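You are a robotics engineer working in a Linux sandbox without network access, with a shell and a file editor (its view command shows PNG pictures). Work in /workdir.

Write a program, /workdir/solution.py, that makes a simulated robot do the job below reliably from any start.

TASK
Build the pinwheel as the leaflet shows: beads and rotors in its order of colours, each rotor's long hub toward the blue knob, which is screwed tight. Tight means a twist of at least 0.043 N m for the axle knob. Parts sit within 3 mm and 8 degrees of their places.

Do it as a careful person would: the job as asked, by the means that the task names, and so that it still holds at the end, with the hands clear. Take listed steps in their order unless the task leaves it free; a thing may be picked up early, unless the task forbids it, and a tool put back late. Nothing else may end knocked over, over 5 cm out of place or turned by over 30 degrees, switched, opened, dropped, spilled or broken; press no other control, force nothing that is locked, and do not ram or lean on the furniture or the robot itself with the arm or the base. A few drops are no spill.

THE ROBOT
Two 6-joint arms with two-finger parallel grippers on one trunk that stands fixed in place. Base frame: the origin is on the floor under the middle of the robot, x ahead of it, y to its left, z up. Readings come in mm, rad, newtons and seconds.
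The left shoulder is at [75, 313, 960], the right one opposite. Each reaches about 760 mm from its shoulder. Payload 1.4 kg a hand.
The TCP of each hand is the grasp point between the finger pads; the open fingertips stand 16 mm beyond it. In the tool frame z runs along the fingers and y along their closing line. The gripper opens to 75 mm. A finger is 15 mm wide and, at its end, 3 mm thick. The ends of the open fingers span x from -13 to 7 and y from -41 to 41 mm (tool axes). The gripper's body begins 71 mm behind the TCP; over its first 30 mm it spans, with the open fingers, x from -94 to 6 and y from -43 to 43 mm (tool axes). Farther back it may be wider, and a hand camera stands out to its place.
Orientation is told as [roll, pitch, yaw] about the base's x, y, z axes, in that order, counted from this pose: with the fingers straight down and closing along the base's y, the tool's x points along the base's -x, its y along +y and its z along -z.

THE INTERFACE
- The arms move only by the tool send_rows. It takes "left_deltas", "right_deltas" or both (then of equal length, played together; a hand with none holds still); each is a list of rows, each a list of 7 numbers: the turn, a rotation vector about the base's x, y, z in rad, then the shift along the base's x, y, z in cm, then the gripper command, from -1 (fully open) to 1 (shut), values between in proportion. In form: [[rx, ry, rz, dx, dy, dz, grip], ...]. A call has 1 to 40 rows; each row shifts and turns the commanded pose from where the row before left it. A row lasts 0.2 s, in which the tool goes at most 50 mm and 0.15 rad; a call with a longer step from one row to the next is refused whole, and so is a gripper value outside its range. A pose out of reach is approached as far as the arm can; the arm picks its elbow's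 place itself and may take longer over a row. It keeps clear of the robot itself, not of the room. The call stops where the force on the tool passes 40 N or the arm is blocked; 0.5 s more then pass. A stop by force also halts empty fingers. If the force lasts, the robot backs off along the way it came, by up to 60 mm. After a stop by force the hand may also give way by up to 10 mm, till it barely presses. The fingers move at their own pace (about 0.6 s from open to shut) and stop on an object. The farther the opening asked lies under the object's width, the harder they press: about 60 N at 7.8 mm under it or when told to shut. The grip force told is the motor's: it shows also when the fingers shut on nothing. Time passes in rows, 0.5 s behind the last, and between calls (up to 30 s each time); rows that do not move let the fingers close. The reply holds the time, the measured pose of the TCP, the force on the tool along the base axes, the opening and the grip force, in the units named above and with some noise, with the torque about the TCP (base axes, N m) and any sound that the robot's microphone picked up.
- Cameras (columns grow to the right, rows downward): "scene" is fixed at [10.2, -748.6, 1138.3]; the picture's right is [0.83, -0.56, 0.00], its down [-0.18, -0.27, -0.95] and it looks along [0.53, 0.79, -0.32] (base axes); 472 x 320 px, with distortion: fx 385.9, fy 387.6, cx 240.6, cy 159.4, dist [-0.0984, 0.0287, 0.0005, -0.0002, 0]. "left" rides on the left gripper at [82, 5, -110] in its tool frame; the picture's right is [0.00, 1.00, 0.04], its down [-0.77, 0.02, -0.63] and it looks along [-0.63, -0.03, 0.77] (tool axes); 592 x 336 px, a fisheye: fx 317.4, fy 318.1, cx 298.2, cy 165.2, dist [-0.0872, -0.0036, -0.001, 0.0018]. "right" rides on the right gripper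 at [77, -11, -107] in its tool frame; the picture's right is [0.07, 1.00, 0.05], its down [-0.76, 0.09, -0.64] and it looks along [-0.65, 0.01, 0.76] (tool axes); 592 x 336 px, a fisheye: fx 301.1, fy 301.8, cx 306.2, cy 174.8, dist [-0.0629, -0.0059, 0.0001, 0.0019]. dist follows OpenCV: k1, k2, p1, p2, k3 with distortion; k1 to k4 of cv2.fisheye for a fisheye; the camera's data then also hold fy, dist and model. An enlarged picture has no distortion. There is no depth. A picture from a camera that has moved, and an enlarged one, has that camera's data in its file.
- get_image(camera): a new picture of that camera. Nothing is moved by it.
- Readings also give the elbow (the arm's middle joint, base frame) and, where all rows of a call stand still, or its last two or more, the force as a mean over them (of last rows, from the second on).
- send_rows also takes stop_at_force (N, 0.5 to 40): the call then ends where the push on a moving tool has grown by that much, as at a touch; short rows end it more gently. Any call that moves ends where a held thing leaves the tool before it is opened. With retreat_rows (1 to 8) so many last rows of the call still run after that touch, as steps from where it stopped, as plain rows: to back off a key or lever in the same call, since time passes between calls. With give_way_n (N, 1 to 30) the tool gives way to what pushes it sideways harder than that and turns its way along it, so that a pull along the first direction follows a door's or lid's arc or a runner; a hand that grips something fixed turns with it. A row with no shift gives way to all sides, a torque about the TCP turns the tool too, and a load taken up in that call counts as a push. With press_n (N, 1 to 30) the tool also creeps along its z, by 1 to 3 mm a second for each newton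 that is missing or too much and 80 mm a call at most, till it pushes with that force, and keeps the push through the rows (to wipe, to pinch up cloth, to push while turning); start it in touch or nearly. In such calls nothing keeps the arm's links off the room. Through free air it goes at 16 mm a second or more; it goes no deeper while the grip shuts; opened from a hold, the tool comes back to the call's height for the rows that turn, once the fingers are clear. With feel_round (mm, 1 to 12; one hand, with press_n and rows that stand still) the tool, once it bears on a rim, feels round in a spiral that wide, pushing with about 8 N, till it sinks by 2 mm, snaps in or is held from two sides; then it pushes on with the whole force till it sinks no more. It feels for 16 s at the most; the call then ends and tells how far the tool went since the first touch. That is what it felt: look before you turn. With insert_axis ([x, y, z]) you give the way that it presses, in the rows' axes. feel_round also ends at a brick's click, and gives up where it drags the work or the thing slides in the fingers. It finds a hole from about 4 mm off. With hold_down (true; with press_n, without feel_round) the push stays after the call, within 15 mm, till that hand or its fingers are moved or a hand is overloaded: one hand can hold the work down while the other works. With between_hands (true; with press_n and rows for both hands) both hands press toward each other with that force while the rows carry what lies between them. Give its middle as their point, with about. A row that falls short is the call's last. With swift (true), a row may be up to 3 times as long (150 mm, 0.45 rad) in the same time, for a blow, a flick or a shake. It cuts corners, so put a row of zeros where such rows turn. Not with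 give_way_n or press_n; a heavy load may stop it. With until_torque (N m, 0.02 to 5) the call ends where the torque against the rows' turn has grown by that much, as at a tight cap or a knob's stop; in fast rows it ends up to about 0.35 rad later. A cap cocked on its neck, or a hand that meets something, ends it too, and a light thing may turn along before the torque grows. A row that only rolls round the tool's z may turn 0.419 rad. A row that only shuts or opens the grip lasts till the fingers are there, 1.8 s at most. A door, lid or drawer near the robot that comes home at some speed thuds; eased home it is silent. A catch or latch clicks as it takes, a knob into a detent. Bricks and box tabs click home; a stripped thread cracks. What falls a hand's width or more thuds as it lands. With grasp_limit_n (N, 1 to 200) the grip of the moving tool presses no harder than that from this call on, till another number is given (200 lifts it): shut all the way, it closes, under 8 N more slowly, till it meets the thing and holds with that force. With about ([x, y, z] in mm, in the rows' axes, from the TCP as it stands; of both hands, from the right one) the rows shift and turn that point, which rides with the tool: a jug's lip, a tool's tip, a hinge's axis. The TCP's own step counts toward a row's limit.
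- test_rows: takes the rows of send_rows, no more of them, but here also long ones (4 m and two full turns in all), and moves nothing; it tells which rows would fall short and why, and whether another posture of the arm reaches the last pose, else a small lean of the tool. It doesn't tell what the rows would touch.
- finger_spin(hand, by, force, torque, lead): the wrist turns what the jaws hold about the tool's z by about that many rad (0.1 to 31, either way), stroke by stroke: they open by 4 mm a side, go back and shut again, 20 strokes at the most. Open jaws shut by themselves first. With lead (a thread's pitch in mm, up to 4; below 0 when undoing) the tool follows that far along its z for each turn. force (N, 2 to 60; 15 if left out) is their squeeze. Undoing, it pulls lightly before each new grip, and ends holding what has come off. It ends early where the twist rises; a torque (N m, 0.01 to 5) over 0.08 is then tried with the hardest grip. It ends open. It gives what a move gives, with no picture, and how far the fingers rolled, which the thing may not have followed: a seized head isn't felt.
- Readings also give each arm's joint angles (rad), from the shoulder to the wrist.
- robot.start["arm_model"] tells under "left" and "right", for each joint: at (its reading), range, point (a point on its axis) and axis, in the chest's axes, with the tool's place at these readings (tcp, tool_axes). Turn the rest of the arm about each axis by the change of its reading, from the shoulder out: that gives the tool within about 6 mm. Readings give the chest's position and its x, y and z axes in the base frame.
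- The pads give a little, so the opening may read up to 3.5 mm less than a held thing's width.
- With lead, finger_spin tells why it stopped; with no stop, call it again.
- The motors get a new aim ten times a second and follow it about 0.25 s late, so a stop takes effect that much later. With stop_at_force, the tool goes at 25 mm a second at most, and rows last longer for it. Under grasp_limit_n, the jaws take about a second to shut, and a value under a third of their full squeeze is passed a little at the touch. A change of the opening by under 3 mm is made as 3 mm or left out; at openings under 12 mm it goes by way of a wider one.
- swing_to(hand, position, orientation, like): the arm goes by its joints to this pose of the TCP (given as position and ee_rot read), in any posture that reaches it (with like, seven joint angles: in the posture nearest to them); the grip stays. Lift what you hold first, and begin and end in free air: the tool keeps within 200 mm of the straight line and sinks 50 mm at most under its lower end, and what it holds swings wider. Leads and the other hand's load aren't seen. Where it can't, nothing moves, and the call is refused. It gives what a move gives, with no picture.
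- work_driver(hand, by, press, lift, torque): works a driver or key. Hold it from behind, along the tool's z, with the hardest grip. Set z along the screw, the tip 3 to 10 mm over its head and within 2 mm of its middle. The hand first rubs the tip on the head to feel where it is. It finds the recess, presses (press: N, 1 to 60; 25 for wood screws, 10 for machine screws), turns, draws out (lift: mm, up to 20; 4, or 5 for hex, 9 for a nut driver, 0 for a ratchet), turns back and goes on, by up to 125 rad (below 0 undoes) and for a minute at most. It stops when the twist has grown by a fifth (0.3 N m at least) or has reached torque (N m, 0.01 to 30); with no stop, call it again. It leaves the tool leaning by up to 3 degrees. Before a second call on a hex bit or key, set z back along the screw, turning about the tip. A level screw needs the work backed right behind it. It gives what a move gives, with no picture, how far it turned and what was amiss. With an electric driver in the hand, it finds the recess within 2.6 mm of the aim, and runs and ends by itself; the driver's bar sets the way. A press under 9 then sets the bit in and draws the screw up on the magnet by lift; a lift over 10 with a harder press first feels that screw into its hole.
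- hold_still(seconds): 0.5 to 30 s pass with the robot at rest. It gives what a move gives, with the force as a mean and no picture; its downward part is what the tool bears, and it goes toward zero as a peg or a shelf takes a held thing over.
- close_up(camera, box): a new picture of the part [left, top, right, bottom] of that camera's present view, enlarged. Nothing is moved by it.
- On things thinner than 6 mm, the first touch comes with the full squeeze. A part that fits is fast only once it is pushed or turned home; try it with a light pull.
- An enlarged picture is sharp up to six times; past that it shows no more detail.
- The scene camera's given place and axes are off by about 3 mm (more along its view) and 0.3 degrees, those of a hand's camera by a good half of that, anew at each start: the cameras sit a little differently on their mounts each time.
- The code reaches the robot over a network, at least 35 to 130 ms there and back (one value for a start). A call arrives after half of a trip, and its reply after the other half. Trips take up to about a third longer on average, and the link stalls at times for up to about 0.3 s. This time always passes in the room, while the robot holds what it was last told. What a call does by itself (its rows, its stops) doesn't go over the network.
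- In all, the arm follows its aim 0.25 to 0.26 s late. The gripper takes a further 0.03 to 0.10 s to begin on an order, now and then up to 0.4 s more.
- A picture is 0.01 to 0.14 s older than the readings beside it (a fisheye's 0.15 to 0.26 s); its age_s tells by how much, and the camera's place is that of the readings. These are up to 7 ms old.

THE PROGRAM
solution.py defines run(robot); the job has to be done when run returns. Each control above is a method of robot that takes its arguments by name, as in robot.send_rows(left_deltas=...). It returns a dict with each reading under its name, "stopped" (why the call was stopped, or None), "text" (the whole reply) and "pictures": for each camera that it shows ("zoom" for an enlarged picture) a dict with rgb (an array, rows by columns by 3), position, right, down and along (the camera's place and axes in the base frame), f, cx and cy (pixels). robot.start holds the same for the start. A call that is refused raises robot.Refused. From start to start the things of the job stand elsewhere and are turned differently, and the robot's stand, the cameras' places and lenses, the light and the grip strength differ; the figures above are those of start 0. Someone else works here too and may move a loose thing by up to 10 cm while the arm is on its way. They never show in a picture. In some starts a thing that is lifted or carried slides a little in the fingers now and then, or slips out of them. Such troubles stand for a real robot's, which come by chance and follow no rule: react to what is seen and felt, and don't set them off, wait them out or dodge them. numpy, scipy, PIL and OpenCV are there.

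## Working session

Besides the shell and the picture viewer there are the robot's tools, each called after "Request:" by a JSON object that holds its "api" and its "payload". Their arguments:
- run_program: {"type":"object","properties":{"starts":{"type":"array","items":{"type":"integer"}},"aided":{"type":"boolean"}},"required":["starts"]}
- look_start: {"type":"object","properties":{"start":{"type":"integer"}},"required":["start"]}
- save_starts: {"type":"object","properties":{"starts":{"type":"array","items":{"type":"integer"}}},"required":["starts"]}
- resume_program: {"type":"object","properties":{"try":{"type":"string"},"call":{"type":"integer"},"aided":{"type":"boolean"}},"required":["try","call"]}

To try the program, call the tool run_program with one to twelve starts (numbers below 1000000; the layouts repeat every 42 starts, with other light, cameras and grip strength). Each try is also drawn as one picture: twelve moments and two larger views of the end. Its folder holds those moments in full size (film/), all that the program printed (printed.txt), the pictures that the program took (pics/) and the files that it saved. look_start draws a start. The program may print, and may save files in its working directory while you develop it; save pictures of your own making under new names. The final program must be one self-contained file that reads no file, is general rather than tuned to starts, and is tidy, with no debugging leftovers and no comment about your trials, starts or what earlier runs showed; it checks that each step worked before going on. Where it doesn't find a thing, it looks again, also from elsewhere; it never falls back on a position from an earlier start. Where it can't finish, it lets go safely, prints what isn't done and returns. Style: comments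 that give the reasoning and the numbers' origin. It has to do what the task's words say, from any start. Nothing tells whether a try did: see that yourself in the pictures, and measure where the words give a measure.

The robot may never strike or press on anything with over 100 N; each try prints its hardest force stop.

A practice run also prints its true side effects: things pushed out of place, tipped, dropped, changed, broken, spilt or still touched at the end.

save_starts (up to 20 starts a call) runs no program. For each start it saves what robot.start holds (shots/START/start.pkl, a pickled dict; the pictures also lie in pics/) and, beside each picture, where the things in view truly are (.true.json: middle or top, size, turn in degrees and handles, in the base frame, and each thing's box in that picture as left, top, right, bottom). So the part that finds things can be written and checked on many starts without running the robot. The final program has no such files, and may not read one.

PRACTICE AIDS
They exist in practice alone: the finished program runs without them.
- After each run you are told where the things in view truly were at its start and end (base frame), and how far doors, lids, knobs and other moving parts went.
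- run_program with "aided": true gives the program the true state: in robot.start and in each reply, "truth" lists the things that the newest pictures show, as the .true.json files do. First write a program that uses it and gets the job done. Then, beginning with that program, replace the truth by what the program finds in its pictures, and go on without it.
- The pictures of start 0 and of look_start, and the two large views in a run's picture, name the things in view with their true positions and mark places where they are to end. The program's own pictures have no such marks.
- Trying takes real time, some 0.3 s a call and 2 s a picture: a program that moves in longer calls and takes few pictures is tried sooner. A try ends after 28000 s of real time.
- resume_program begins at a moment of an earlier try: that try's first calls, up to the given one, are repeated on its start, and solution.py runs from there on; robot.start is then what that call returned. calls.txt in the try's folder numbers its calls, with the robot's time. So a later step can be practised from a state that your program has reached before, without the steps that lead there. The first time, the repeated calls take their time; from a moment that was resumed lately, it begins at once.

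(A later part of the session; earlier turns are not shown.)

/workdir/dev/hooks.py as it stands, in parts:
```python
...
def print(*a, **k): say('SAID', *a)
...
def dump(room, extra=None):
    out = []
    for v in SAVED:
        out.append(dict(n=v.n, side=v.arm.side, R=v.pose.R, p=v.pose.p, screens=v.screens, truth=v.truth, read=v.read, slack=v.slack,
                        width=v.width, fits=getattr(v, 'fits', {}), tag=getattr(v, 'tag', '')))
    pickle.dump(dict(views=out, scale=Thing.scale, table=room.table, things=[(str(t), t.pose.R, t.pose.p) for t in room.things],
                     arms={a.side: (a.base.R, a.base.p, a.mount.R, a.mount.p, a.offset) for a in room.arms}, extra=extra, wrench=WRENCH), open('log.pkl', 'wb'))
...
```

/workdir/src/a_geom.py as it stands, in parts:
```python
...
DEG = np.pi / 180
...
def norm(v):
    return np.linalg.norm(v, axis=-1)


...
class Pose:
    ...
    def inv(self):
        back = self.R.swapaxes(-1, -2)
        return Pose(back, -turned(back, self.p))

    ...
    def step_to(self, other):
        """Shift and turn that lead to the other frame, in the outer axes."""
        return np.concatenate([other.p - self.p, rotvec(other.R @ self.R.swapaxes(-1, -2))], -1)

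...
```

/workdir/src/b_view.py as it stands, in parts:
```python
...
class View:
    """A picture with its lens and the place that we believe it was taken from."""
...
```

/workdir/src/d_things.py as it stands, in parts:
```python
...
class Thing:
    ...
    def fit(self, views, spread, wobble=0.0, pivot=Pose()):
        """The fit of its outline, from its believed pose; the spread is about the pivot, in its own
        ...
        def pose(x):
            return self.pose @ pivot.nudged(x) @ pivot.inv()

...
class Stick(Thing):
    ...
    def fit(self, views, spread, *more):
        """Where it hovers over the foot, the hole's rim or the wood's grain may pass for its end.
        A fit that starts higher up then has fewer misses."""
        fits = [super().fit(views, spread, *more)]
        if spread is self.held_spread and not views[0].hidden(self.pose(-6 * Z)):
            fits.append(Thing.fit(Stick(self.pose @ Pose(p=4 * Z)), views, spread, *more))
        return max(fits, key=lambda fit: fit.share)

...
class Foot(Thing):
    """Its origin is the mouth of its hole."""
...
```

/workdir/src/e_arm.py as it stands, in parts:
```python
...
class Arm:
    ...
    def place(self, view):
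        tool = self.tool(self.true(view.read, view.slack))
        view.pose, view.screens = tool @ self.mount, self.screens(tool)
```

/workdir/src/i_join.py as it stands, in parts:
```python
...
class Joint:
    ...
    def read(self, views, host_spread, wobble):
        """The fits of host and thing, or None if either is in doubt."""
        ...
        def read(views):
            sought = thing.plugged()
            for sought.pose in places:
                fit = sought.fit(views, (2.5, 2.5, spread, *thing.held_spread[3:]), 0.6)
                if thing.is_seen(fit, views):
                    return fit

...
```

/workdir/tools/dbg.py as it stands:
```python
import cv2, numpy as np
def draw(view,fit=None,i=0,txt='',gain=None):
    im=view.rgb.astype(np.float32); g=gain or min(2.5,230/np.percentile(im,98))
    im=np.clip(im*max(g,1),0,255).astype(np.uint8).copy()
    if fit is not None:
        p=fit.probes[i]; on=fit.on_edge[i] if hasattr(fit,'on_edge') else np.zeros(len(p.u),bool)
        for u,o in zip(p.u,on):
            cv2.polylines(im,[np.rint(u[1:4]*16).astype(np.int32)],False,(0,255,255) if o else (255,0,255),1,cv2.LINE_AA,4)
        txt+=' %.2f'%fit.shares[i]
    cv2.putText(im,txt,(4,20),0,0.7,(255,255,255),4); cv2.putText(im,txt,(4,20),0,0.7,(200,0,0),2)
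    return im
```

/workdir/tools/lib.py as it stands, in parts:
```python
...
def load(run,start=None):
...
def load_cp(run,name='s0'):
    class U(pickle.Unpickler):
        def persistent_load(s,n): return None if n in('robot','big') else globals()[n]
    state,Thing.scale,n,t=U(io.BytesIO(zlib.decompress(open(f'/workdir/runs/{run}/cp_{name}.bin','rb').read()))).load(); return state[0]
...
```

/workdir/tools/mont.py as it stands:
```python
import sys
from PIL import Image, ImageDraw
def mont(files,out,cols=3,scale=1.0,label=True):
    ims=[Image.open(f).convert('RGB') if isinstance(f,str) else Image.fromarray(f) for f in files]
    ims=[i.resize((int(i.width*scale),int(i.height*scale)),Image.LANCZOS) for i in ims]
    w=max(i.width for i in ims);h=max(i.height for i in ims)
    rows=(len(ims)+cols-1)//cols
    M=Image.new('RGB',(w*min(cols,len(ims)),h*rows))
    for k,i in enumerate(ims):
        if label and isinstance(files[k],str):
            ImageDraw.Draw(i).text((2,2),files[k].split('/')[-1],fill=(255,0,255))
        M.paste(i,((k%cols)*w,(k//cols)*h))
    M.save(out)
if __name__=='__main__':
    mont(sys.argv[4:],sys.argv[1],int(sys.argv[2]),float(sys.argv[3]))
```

```bash
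cd /workdir; sed -n 28,64p dev/hooks.py | cut -c1-260; ls tools
```

```text
        p = fit.probes[i]; on = fit.on_edge[i] if hasattr(fit, 'on_edge') else np.zeros(len(p.u), bool)
        for u, o in zip(p.u, on):
            cv2.polylines(im, [np.rint(u[1:4] * 16).astype(np.int32)], False, (0, 255, 255) if o else (255, 0, 255), 1, cv2.LINE_AA, 4)
        txt += ' %.2f' % fit.shares[i]
    cv2.putText(im, txt, (4, 22), 0, 0.75, (255, 255, 255), 5); cv2.putText(im, txt, (4, 22), 0, 0.75, (200, 0, 0), 2)
    return im
def show(name, im): cv2.imwrite(name + '.jpg', im[..., ::-1], [cv2.IMWRITE_JPEG_QUALITY, 90])
_picture = Arm.picture
def picture(self, *a, **k):
    v = _picture(self, *a, **k); v.n = COUNT[0]; v.truth = TRUTH.get('now'); v.width = self.width; v.fits = {}; w = copy.copy(v); w.rgb = w.image = None; SAVED.append(w); return v
Arm.picture = picture
_fit = Thing.fit
def fit_(self, views, *a, _fit=_fit, **k):
    d, DRAW[0] = DRAW[0], False; f = _fit(self, views, *a, **k); DRAW[0] = d
    if d and isinstance(self, Stick) and abs(self.pose.inv()(f.pose.p)[2]) > 5: say('  stick along', self.pose.inv()(f.pose.p), f.share)
    if VERB[0]: say('    fit', self, [v.n for v in views], f.x[:3], f.x[3:6] / DEG, (np.array(f.shares) * 100).round().astype(int))
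    if DRAW[0]:
        for i, v in enumerate(views):
            show('f%04d_%s' % (v.n, type(self).__name__), overlay(v, f, i, '%d %s' % (v.n, self)))
            v.__dict__.setdefault('fits', {})[str(self)] = (f.pose.R, f.pose.p, f.share)
    return f
Thing.fit = fit_
_sseen = Stick.is_seen
def sseen(*a):
    d, DRAW[0] = DRAW[0], False; r = _sseen(*a); DRAW[0] = d
    if not r and Thing.is_seen(*a): say('  stick fits better farther on')
    return r
Stick.is_seen = sseen
def dump(room, extra=None):
    out = []
    for v in SAVED:
        out.append(dict(n=v.n, side=v.arm.side, R=v.pose.R, p=v.pose.p, screens=v.screens, truth=v.truth, read=v.read, slack=v.slack,
                        width=v.width, fits=getattr(v, 'fits', {}), tag=getattr(v, 'tag', '')))
    pickle.dump(dict(views=out, scale=Thing.scale, table=room.table, things=[(str(t), t.pose.R, t.pose.p) for t in room.things],
                     arms={a.side: (a.base.R, a.base.p, a.mount.R, a.mount.p, a.offset) for a in room.arms}, extra=extra, wrench=WRENCH), open('log.pkl', 'wb'))
def pp(pose): return '%s z%s' % (pose.p, (pose.z * 100).round())
def dd(a, b): d = a.step_to(b); return '%s %s' % (d[:3], d[3:] / DEG)
build.py
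cal1.py
cal2.py
cal3.py
cal4.py
cal5.py
cam.py
dbg.py
dry.py
dryall.sh
ed.py
glance.py
kin.py
lib.py
mont.py
pick.sh
plot.py
rank.py
raw.py
sel.py
seq.py
stat.py
truth.py
views.py
```

```bash
cd /workdir; cat > tools/calq.py <<'E'
"""calq.py RUN...: refit the foot in each calibration close-up under the final calibration"""
exec(open('/workdir/tools/lib.py').read())
np.set_printoptions(precision=1,suppress=True,linewidth=200)
def cal_views(run):
  d='/workdir/runs/'+run; room=load_cp(run,'s0'); L=pickle.load(open(d+'/log.pkl','rb'))
  F=sorted([f for f in glob.glob(d+'/pics/*.png') if '/000_' not in f],key=lambda f:int(os.path.basename(f).split('_')[0]))
  N=int([l for l in open(d+'/log.txt') if 'calibrated' in l][0][1:].split()[0]); V=[]
  for e,f in zip(L['views'],F):
    if e['n']>N or 'zoom' not in f: continue
    j=json.load(open(f[:-3]+'json')); j['rgb']=np.array(Image.open(f).convert('RGB')); v=View(j); v.n=e['n']; v.arm=getattr(room,e['side']); v.read=e['read']; v.slack=e['slack']; v.arm.place(v); V.append(v)
  return room,V
if __name__=='__main__' and sys.argv[0].endswith('calq.py'):
 for run in sys.argv[1:]:
  room,V=cal_views(run); foot=room.built[0]
  for a in room.arms: print(a.side,'base',a.stand.step_to(a.base)*[1,1,1,57,57,57],'mount',a.told_mount.step_to(a.mount)*[1,1,1,57,57,57],'off',a.offset/DEG)
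  for v in V:
    f=Foot(foot.pose).fit([v],[3,3,4,0.02,0.02,0.02]); print(v.n,v.arm.side[0],'%.2f'%f.share,f.count,foot.pose.step_to(f.pose)*[1,1,1,57,57,57],(v.read/DEG).round().astype(int))
E
python tools/calq.py 062_start345
```

```text
left base [-16.8   0.9   2.3   0.5  -0.1  -0.8] mount [ 3.1 -0.4 -2.3 -0.2  0.1  0. ] off [ 0.  -0.3 -0.7 -4.9 -1.7  2.2]
right base [15.2  0.5 -2.6  0.4 -0.9 -0.8] mount [ 0.1  0.6  0.8 -0.1  0.1 -0. ] off [ 0.   0.6  0.2  4.6 -1.4  0.5]
5 l 1.00 59 [ 1.6  1.5 -0.2  0.1 -0.2  0.2] [-35   6  80  86   0   1]
9 r 1.00 65 [ 0.8  0.2 -1.1 -0.1  0.1 -0.1] [35  6 80 86  1  0]
13 l 0.99 69 [ 0.7 -0.1  0.2 -0.   0.   0. ] [ -9  30  94  54 -30   7]
15 l 1.00 64 [ 0.4 -0.2 -0.4  0.  -0.   0. ] [-32  28  81  59  -7  24]
17 l 0.99 68 [-0.1  0.  -0.4 -0.   0.1 -0. ] [-15  16 107  36  -1 -15]
19 l 0.98 65 [ 0.5  0.2  0.  -0.1  0.  -0. ] [-46  39  75  56  34 -42]
21 l 0.96 56 [-0.5 -0.1  0.5 -0.1 -0.   0. ] [-44  35  95  17  22 -93]
23 l 1.00 56 [-0.1 -0.1  0.1  0.  -0.1 -0.1] [ -14   40  103  -10  -41 -105]
25 l 0.97 69 [ 0.4  0.7  0.6  0.  -0.1  0.1] [ -4  34  84  48 -46 -65]
27 l 0.98 69 [-7.8 -1.5  1.8 -0.   0.1 -0.1] [ -6  51  58  80 -41 -16]
29 l 0.95 59 [-0.2  0.2 -0.9  0.1  0.1 -0. ] [-28  39  75  41  -3  85]
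31 l 0.97 58 [-1.  -0.7 -0.  -0.   0.1 -0. ] [-51  33  94  39  47 111]
33 l 0.96 69 [-0.  -0.2 -0.3  0.1  0.  -0. ] [-34   9 128   5  11  60]
35 l 0.84 62 [ 0.  -0.2 -0.1  0.2 -0.1 -0.1] [-14  16 144 -45 -35 111]
38 r 1.00 60 [ 1.5 -1.6 -0.8 -0.1  0.1 -0.2] [26 28 71 62 -4 14]
40 r 1.00 60 [-0.3 -0.1  0.   0.   0.1  0. ] [ 17  13 100  35  30  30]
42 r 0.90 69 [-1.4  0.9  0.3  0.1 -0.   0.2] [ -2  23 100  21  29 -12]
44 r 1.00 62 [ 0.7 -1.9  0.5 -0.1 -0.  -0.2] [ 52   5 129  -4 -34 -33]
46 r 0.97 62 [-0.3  0.5  0.2 -0.   0.1 -0.1] [  60   17  116   11  -50 -113]
48 r 0.97 62 [ 0.1  0.7  0.   0.1 -0.   0.2] [  21   30   70   41   21 -108]
50 r 0.98 65 [-1.2 -0.3 -1.1 -0.2  0.2 -0.1] [ 66  59  57  83 -54 -58]
52 r 0.99 69 [ 3.9  3.7  0.5  0.2 -0.1  0.3] [ 63  54  72  45 -76  11]
54 r 1.00 69 [ 0.1  0.1 -0.3 -0.  -0.  -0.1] [ 55  27  95  24 -33  62]
56 r 0.99 69 [ 0.4  0.2  0.3 -0.1 -0.  -0.1] [ 41  -2 137  -3 -12 111]
58 r 0.98 55 [ 0.8  0.3 -0.3  0.1  0.   0.1] [ 15  35  81  54  33 112]
61 r 0.93 69 [-0.4 -1.1  0.1 -0.2 -0.1  0. ] [ 22  -3 157 -53  21 -93]
```

```bash
cd /workdir; cat > /tmp/q.py <<'E'
import sys; exec(open('/workdir/tools/calq.py').read().replace("if e['n']>N or","if not (150<e['n']<390 and 'brown foot' in e['fits'] and 'wooden stick' not in e['fits']) or"))
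room,V=cal_views('062_start345'); foot=room.built[0]; last=None
for v in V:
    if last is not None and abs(v.read-last).max()<0.01: continue
    last=v.read
    f=Foot(foot.pose).fit([v],[3,3,4,0.02,0.02,0.02]); print(v.n,v.arm.side[0],'%.2f'%f.share,f.count,foot.pose.step_to(f.pose)*[1,1,1,57,57,57],(v.read/DEG).round().astype(int),v.slack.round().astype(int))
for run in '059_start261','058_start219','062_start344','062_start346','062_start343':
  room=load_cp(run,'s0')
  for a in room.arms: print(run,a.side[0],'base',a.stand.step_to(a.base)*[1,1,1,57,57,57],'off',a.offset/DEG)
E
python /tmp/q.py
```

```text
156 r 0.93 49 [ 3.6  2.   1.1  0.1 -0.1  0.3] [ 15  48  64  58  14 -98] [ 1  1 -1 -1  1 -1]
159 r 0.92 66 [-0.7 -1.6  0.1 -0.   0.   0. ] [ -2  31 108  29  56 -27] [-1 -1  1 -1  1  1]
164 r 0.83 65 [ 7.   3.6  1.6  0.2 -0.4  0.4] [  8  57  56  46  50 -64] [ 1  1 -1  1 -1 -1]
167 r 0.90 69 [ 0.3 -0.7 -0.2  0.   0.1  0.1] [-3 52 75 51 57  5] [-1 -1  1  1  1  1]
172 r 0.94 69 [ 1.3  0.8 -0.4  0.1  0.   0.1] [ 5 52 74 35 49 39] [ 1  0 -1 -1 -1  1]
175 r 0.94 62 [ 1.5  0.2  0.5  0.  -0.1  0.2] [ -4  56  71  57  66 110] [-1  1 -1  1  1  1]
186 r 1.00 62 [ 0.7 -1.  -0.7 -0.   0.1 -0.1] [20 31 80 43 20 19] [ 1  1 -1 -1  1  1]
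201 r 0.78 62 [ 5.2  2.1  1.1  0.1 -0.3  0.4] [  7  54  61  49  43 -94] [ 1  1 -1 -1  1 -1]
204 r 0.93 67 [ 0.4  0.6  0.1 -0.  -0.   0.1] [10 38 70 51 12 -4] [ 1 -1  1  1 -1  1]
209 r 0.80 65 [ 1.9  0.7  0.4  0.1 -0.1  0.2] [ -1  50  69  41  36 -31] [-1  1 -1 -1  1 -1]
212 r 0.96 69 [-0.9 -0.5  0.1 -0.   0.1  0. ] [ -7  30 110  39  49  66] [-1 -1  1 -1  1  1]
217 r 0.98 62 [ 5.8  2.8  1.2  0.1 -0.4  0.5] [-2 65 56 57 77 97] [ 1  1 -1  1  1  1]
220 r 0.96 56 [-1.  -0.5 -0.3  0.1  0.1  0.2] [ -3  36 114 -15  76  31] [-1 -1  1 -1 -1 -1]
232 r 0.98 62 [ 0.2  0.5 -0.4  0.1  0.1  0. ] [13 31 83 53 16 59] [ 1  1 -1 -1  1  1]
250 r 0.87 61 [ 4.4  1.4  0.7  0.1 -0.3  0.3] [  8  54  64  25  48 -83] [ 1  1 -1 -1  1 -1]
253 r 0.91 69 [-0.8 -0.9 -0.2 -0.   0.   0. ] [  2  35  98  22  50 -10] [-1 -1  1 -1  1  1]
257 r 0.78 65 [ 0.2 -0.9 -0.2  0.1 -0.   0.1] [   7   41   85   29   40 -104] [ 1  1 -1  1 -1 -1]
260 r 0.95 65 [-1.1  0.4  0.4  0.1  0.1  0.1] [  9  24 112  10  19  31] [ 1 -1  1 -1 -1  1]
264 r 0.94 64 [-1.  -0.5  0.5  0.   0.1  0.1] [  5  21 115  10  20   9] [-1 -1  1 -1  1 -1]
267 r 0.74 62 [-1.1 -2.  -1.3 -0.1 -0.1  0.2] [ -2  50 108 -54  79 -87] [-1  1 -1 -1  1 -1]
282 r 0.90 69 [-1.  -0.6  0.6  0.1 -0.1  0.1] [  4  20 126 -26  43 -70] [ 1 -1  1  1 -1  1]
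285 r 0.90 69 [-1.1  0.5  1.3  0.1  0.1  0.1] [  1   9 135  -1  28  18] [-1 -1  1  1 -1  1]
312 r 0.92 65 [ 6.   2.   1.4  0.1 -0.3  0.3] [ 10  45  56  47  33 -64] [ 1  1 -1 -1  1 -1]
315 r 0.96 69 [-1.2 -0.6  0.4 -0.   0.1  0.1] [  3  17 136 -24  36  21] [-1 -1  1 -1  1  1]
324 r 0.97 62 [-0.7 -1.4  0.3  0.  -0.1  0.1] [  3  32 113 -34  56 -88] [-1 -1 -1 -1 -1 -1]
327 r 0.93 69 [-0.3 -0.5  0.6  0.1  0.   0. ] [  2  24 111  17  43  -4] [-1 -1 -1  1 -1  1]
331 r 0.83 69 [-0.2 -1.   1.   0.  -0.2  0. ] [  6  31 113 -22  52 -67] [ 1  1  1 -1  1 -1]
334 r 0.94 69 [-0.6  0.3  0.8 -0.1  0.   0.1] [ 24 -10 152 -15  20 -14] [ 1 -1  1  1 -1  1]
349 r 0.88 69 [-0.3 -0.9 -0.7 -0.  -0.1  0.1] [  0  29 100   2  45 -51] [-1  1 -1  1  1 -1]
352 r 0.77 47 [-0.7 -2.1 -0.4  0.8  0.3  0.3] [  3  54  94 -38  78 -98] [ 1  1 -1 -1  1 -1]
382 r 0.74 62 [ 3.5  0.6  0.2  0.1 -0.2  0.3] [   1   54   65   35   61 -101] [ 1  1 -1 -1  1 -1]
385 r 0.89 63 [-0.9 -1.1 -0.6 -0.   0.1  0.1] [ -2  30 109  18  67 -13] [-1 -1  1 -1  1  1]
059_start261 l base [-16.7   0.7   2.2   0.3  -0.1  -0.7] off [ 0.  -0.2 -0.7 -4.9 -1.7  2.5]
059_start261 r base [15.1  0.6 -2.5  0.4 -0.9 -0.8] off [ 0.   0.4  0.4  4.6 -1.4  0.4]
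058_start219 l base [-16.4  -0.4   3.1   0.5   0.1  -0.7] off [ 0.  -0.7 -0.1 -5.  -1.7  2.4]
058_start219 r base [14.8  1.7 -3.4  0.6 -0.8 -0.8] off [ 0.   0.2  0.6  4.7 -1.4  0.2]
062_start344 l base [-4.4  0.8  0.2  0.1 -1.3 -0.3] off [ 0.   1.1 -0.5 -1.6 -0.8 -0.8]
062_start344 r base [ 3.6 -0.2 -0.2 -0.2 -1.2 -0.2] off [ 0.   0.5  0.6  0.4 -1.2 -0.2]
062_start346 l base [ 3.1 -2.8 -0.3  0.1 -0.9 -0.1] off [ 0.   0.4 -0.3  3.9  2.5  3.3]
062_start346 r base [-2.7  2.4  0.6 -0.  -0.3  0.5] off [ 0.  -0.3 -0.4  1.5  0.3  1.5]
062_start343 l base [-1.4 -1.3  0.3  0.1 -0.8 -0.2] off [ 0.   0.3  0.2 -1.4  1.3  0.7]
062_start343 r base [ 1.3  1.1 -0.5 -0.  -0.7 -0. ] off [ 0.  -0.3  0.5 -1.4  1.  -1.8]
```

```bash
cd /workdir; cat > /tmp/c1.py <<'E'
import sys; exec(open('/workdir/tools/calq.py').read())
out=[]
for d in sorted(glob.glob('/workdir/runs/059_*')+glob.glob('/workdir/runs/06[02]_*')+glob.glob('/workdir/runs/058_*'))[int(sys.argv[1])::2]:
    run=os.path.basename(d); room,V=cal_views(run); foot=room.built[0]
    for v in V:
        f=Foot(foot.pose).fit([v],[3,3,4,0.02,0.02,0.02]); a=v.arm
        if f.share>0.8 and f.count>40: s=v.pose.inv()@f.pose; out.append((run,a.side,v.read,v.slack,foot.pose.step_to(f.pose),a.stand.step_to(a.base),s.R,s.p/Thing.scale))
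pickle.dump(out,open(f'/tmp/c1_{sys.argv[1]}.pkl','wb'))
E
export OMP_NUM_THREADS=1 OPENBLAS_NUM_THREADS=1; python /tmp/c1.py 0 & python /tmp/c1.py 1; wait; cat > /tmp/c2.py <<'E'
import pickle,numpy as np
np.set_printoptions(precision=1,suppress=True,linewidth=200)
O=pickle.load(open('/tmp/c1_0.pkl','rb'))+pickle.load(open('/tmp/c1_1.pkl','rb')); print(len(O))
for lay in range(20):
    o=[x for x in O if int(x[0].split('start')[1])%42==lay]; r=np.array([np.linalg.norm(x[4][:3]) for x in o]); b=[x[5] for x in o if x[1]=='right'][0]
    print(lay,b[:3],'med %.1f p90 %.1f max %.1f'%(np.median(r),np.percentile(r,90),r.max()),[(x[1][0],*np.degrees(x[2][[0,2,4]]).round().astype(int).tolist()) for x,k in zip(o,r) if k>3])
E
python /tmp/c2.py
```

```text
1167
0 [-2.6 -1.3  1.1] med 0.7 p90 1.2 max 2.7 []
1 [-9.   0.1  1.6] med 0.7 p90 1.5 max 2.0 []
2 [-0.9 -1.7  0.4] med 0.6 p90 1.1 max 1.6 []
3 [ 2.3 -0.7 -1.6] med 0.6 p90 1.3 max 3.2 [('r', 53, 56, -58), ('r', 68, 118, -82)]
4 [ 5.5  1.5 -1.5] med 0.7 p90 1.3 max 2.7 []
5 [ 4.   1.4 -1.8] med 0.7 p90 1.5 max 2.8 []
6 [-10.7  -5.8   1.2] med 0.7 p90 1.3 max 2.5 []
7 [ 1.3  0.5 -0.8] med 0.8 p90 1.3 max 2.9 []
8 [ 3.6 -0.2 -0.2] med 0.7 p90 1.6 max 2.9 []
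9 [14.8  1.7 -3.4] med 0.9 p90 2.3 max 8.2 [('r', 35, 55, -4), ('l', -6, 58, -41), ('r', 63, 72, -76)]
10 [-2.7  2.4  0.6] med 0.7 p90 1.3 max 2.2 []
11 [ 1.3  0.7 -1.6] med 0.7 p90 1.2 max 2.7 []
12 [-9.2  1.4  1.8] med 0.7 p90 1.5 max 2.1 []
13 [ 5.3 -2.1 -0.4] med 0.6 p90 1.2 max 2.2 []
14 [ 5.9  4.  -1.7] med 0.7 p90 1.2 max 1.4 []
15 [-7.2  2.8  0.8] med 0.7 p90 1.2 max 3.4 [('r', 65, 55, -47)]
16 [-4.8 -2.4  0.2] med 0.6 p90 1.3 max 2.1 []
17 [ 4.4 -1.2 -1.5] med 0.5 p90 1.3 max 1.5 []
18 [ 8.7 -0.9 -0.8] med 0.8 p90 1.3 max 2.4 []
19 [-4.3  0.3  0.9] med 0.7 p90 1.4 max 1.8 []
```

```bash
cd /workdir && wc -l src/*.py && grep -n "def from_two_sides" -A 70 src/i_join.py
```

```text
   178 src/a_geom.py
   114 src/b_view.py
   126 src/c_fit.py
   421 src/d_things.py
   288 src/e_arm.py
   202 src/f_room.py
   164 src/g_calibrate.py
   156 src/h_handle.py
   388 src/i_join.py
   146 src/j_survey.py
   134 src/k_build.py
  2317 total
17:def from_two_sides(room, eye, face, sights, focus, without, shoot, read):
18-    """Takes the camera round a face, until read makes sense of what shoot got at two places well
19-    apart. The newest pictures come first."""
20-    q, ways, far = sightlines(room, eye, face, sights, without)
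21-    clear = room.gauge(eye)(q) > 25
22-    q, ways, far = q[clear], ways[clear], far[clear]
23-    # Best are near views that take in all of the focus, with the table as a plain background,
24-    # but not from so high that its top glares.
25-    camera, other = eye.tool(q) @ eye.mount, room.other(eye)
26-    seen = eye.sees(camera.inv()(focus), 0) & ~Solids(other.bulk()).hide(camera.p[:, None], focus)
27-    cost = far / 200 - 5 * seen.mean(1) - np.minimum(ways[:, 2], 0.3) + 3 * np.maximum(ways[:, 2] - 0.7, 0)
28-    visits = []
29-    for _ in range(min(5, len(q))):
30-        partners = [way for way, _ in visits] or ways
31-        order = np.argsort(cost + 1 / (norm(np.cross(ways[:, None], partners)).max(1) + 0.01) + 0.3 * norm(q - eye.q))
32-        went = room.go_to_first(eye, q[order])
33-        way = ways[order[went or 0]]
34-        cost += 2 * (angle_between(ways, way) < 0.25)
35-        if went is not None:
36-            views = shoot()
37-            for other_way, other_views in visits:
38-                result = norm(np.cross(way, other_way)) > 0.4 and read(views + other_views)
39-                if result:
40-                    return result
41-            visits.append((way, views))
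42-
43-
44-class Joint:
45-    """A held thing on its way onto or into a host. Depths count from the host's mouth."""
46-
47-    def __init__(self, room, arm, host, spin):
48-        self.room, self.arm, self.eye = room, arm, room.other(arm)
49-        self.thing, self.host, self.spin = arm.held, host, spin
50-        self.sway = np.multiply(host.standing_spread, [2, 1, 0.3, 1, 1, 1])     # the host's spread when it is touched
51-        self.squint = np.zeros(3)   # how far the watching camera is off, where it stands now
52-        self.thuds = Arm.thuds
53-
54-    goal = property(lambda self: self.host.mouth() @ self.spin)
55-    depth = property(lambda self: -self.goal.inv()(self.thing.pose.p)[2])
56-    up = property(lambda self: Z - self.goal.z[2] * self.goal.z)    # across the axis, so none on an upright one
57-
58-    def tool(self, depth, turn=0 * Z):
59-        return self.goal @ Pose(rot(turn), -np.multiply.outer(depth, Z)) @ self.arm.grasp.inv()
60-
61-    def last_free(self, tools, width, leeway=0.03):
62-        """Up to which of these poses the arm can follow, with the fingers that far apart."""
63-        q, clearance = self.arm.joints(tools[1:]), self.room.gauge(self.arm, [self.thing], width)
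64-        return np.cumprod((clearance(q) > 0) & (self.arm.leeway(q) > leeway), 0).sum(0)
65-
66-    def pictures(self):
67-        """Close-ups of the mouth and of the whole host."""
68-        frames = self.goal(drum(18, -35, 35)), self.host.focus()
69-        return [self.room.picture(self.eye, frame, [self.thing, self.host]) for frame in frames]
70-
71-    def read(self, views, host_spread, wobble):
72-        """The fits of host and thing, or None if either is in doubt."""
73-        host = self.host.fit([view.amended(self.thing) for view in views], host_spread, wobble)
74-        close = [view.amended(self.host, -shift) for view, shift in zip(views, host.shifts)][::2]
75-        thing = self.thing.fit(close, self.thing.held_spread, wobble / 3)
76-        if len(close) > 1 and min(thing.shares) < 0.8:  # it may have slid or swivelled between the pads
77-            slid = self.thing.fit(close, (5, 2, 5, 0.02, 0.12, 0.02), wobble / 3, self.arm.grasp.inv() @ Pose(p=8 * Z))
78-            thing = slid if slid.score > 1.1 * thing.score else thing
79-        if host.share > 0.5 and min(thing.shares) > 0.55:
80-            return host, thing
81-
82-    def study(self, host_spread):
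83-        focus = np.vstack([self.host.focus(), self.goal(drum(7, -22, -12)), self.thing.pose(drum(5, 3, 9))])
84-        fits = from_two_sides(self.room, self.eye, self.goal, self.thing.sights, focus, [self.thing, self.host],
85-                              self.pictures, lambda views: self.read(views, host_spread, 0.6))
86-        self.squint = fits[0].shifts[0] if fits else np.zeros(3)
87-        return fits
```

```bash
cd /workdir && cat src/a_geom.py && cat tools/build.py
```

```text
import copy
import itertools
import time

import cv2
import numpy as np
from scipy import ndimage
from scipy.optimize import least_squares
from scipy.spatial import ConvexHull
from scipy.spatial.distance import cdist
from scipy.spatial.transform import Rotation

X, Y, Z = np.eye(3)
DEG = np.pi / 180
RANDOM = np.random.default_rng(0)


class Trouble(Exception):
    """A step didn't work; the message says which."""


class NoWay(Trouble):
    """The planners found nothing."""


class Lost(Trouble):
    """The part isn't where it was believed to be."""


class Fallen(Trouble):
    """The part that was fitted last has come off again."""


# ---------------------------------------------------------------- geometry
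# Lengths are in mm and angles in rad. Most functions also take stacks of their arguments,
# so that the planners can weigh thousands of poses at once.

def norm(v):
    return np.linalg.norm(v, axis=-1)


def unit(v):
    return v / (norm(v)[..., None] + 1e-12)


def dot(a, b):
    return (a * b).sum(-1)


def rot(axis, angle=1.0):
    vector = np.asarray(axis, float) * np.asarray(angle)[..., None]
    if vector.ndim == 1:
        return cv2.Rodrigues(vector)[0]
    return Rotation.from_rotvec(vector.reshape(-1, 3)).as_matrix().reshape(vector.shape + (3,))


def rotvec(matrix):
    return Rotation.from_matrix(matrix.reshape(-1, 3, 3)).as_rotvec().reshape(matrix.shape[:-1])


def turned(matrix, v):
    return (matrix @ np.asarray(v, float)[..., None])[..., 0]


def angle_between(a, b):
    return np.arctan2(norm(np.cross(a, b)), dot(a, b))


def turn_onto(a, b):
    """The smallest turn that takes direction a into direction b."""
    return rot(unit(np.cross(a, b)), angle_between(a, b))


def heading(v):
    return np.arctan2(v[..., 1], v[..., 0])


def direction(azimuth, elevation=0.0):
    azimuth, elevation = np.broadcast_arrays(azimuth, elevation)
    return np.stack([np.cos(azimuth) * np.cos(elevation), np.sin(azimuth) * np.cos(elevation), np.sin(elevation)], -1)


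def wrap(angle, period=2 * np.pi):
    return (angle + period / 2) % period - period / 2


def corners(low, high):
    return np.array(list(itertools.product(*zip(low, high))), float)


class Pose:
    """A frame: its axes (columns of R) and its origin p."""

    def __init__(self, R=np.eye(3), p=(0, 0, 0)):
        stack = np.broadcast_shapes(np.shape(R)[:-2], np.shape(p)[:-1])
        self.R = np.array(np.broadcast_to(R, stack + (3, 3)), float)
        self.p = np.array(np.broadcast_to(p, stack + (3,)), float)

    def __matmul__(self, other):
        return Pose(self.R @ other.R, turned(self.R, other.p) + self.p)

    def __call__(self, points):
        if np.ndim(points) == 1:
            return turned(self.R, points) + self.p
        return np.asarray(points, float) @ self.R.swapaxes(-1, -2) + self.p[..., None, :]

    def __getitem__(self, i):
        return Pose(self.R[i], self.p[i])

    x = property(lambda self: self.R[..., 0])
    y = property(lambda self: self.R[..., 1])
    z = property(lambda self: self.R[..., 2])

    def inv(self):
        back = self.R.swapaxes(-1, -2)
        return Pose(back, -turned(back, self.p))

    def shifted(self, by):
        return Pose(self.R, self.p + by)

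    def nudged(self, d):
        """Shifted by d[:3] and turned by d[3:6], both in its own axes."""
        d = np.asarray(d, float)
        return self @ Pose(rot(d[..., 3:6]), d[..., :3])

    def step_to(self, other):
        """Shift and turn that lead to the other frame, in the outer axes."""
        return np.concatenate([other.p - self.p, rotvec(other.R @ self.R.swapaxes(-1, -2))], -1)

    def stepped(self, d):
        return Pose(rot(d[..., 3:6]) @ self.R, self.p + d[..., :3])


# A solid is a convex body, kept as the planes that bound it.

def hull(points):
    return np.unique(ConvexHull(points).equations.round(4), axis=0)


def drum(radius, low, high):
    """The corners of an eight-sided prism round an upright cylinder."""
    rim = direction(np.arange(8) * 45 * DEG) * radius / np.cos(22.5 * DEG)
    return np.vstack([rim + low * Z, rim + high * Z])


def in_chunks(function, size, *stacks):
    """Keeps the function's intermediate arrays small."""
    return np.concatenate([function(*(s[i:i + size] for s in stacks)) for i in range(0, max(len(stacks[0]), 1), size)])


class Solids:
    def __init__(self, solids):
        self.planes = np.concatenate(solids).astype(np.float32)
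        ends = np.cumsum([len(s) for s in solids])
        self.parts = [slice(end - len(s), end) for end, s in zip(ends, solids)]

    def heights(self, points):
        return self.planes[:, :3] @ points.T.astype(np.float32) + self.planes[:, 3:]

    def tops(self, values):
        """Of a value per plane, the largest per solid."""
        return np.array([values[part].max(0) for part in self.parts])

    def distance(self, points):
        """From the nearest solid; off a solid's corners it comes out a little short."""
        return in_chunks(lambda some: self.tops(self.heights(some)).min(0), 3000, points.reshape(-1, 3)).reshape(points.shape[:-1])

    def hide(self, eye, points):
        """Whether the line of sight passes right through a solid before it gets to the point, or
        ends deep in one: solids are drawn generously, and may take in a neighbour's edge."""
        def hidden(starts, ends):
            a, b = self.heights(starts), self.heights(ends)
            t = a / np.where(a == b, -1e-6, a - b)
            enters, leaves = self.tops(np.where(a > b, t, 0)), -self.tops(np.where(a > b, -1, -t))
            return ((enters < leaves) & (leaves > 0) & (leaves < 1) | (self.tops(b) < -3)).any(0)

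        eye, points = np.broadcast_arrays(eye, points)
        return in_chunks(hidden, 2000, eye.reshape(-1, 3), points.reshape(-1, 3)).reshape(points.shape[:-1])
"""build.py [dev files... | checkpoint.bin]: solution.py = src/*.py + dev files"""
import sys,glob,base64
s=''.join(open(f).read() for f in sorted(glob.glob('/workdir/src/*.py')))
for d in sys.argv[1:]:
    if d.endswith('.bin'): s+='\nBLOB = base64.b64decode(%r)\n'%base64.b64encode(open(d,'rb').read())
    elif '=' in d: s+='\n'+d+'\n'
    else: s+='\n\n'+open(f'/workdir/dev/{d}.py').read()
compile(s,'solution.py','exec'); open('/workdir/solution.py','w').write(s); print(s.count('\n'),'lines')
```

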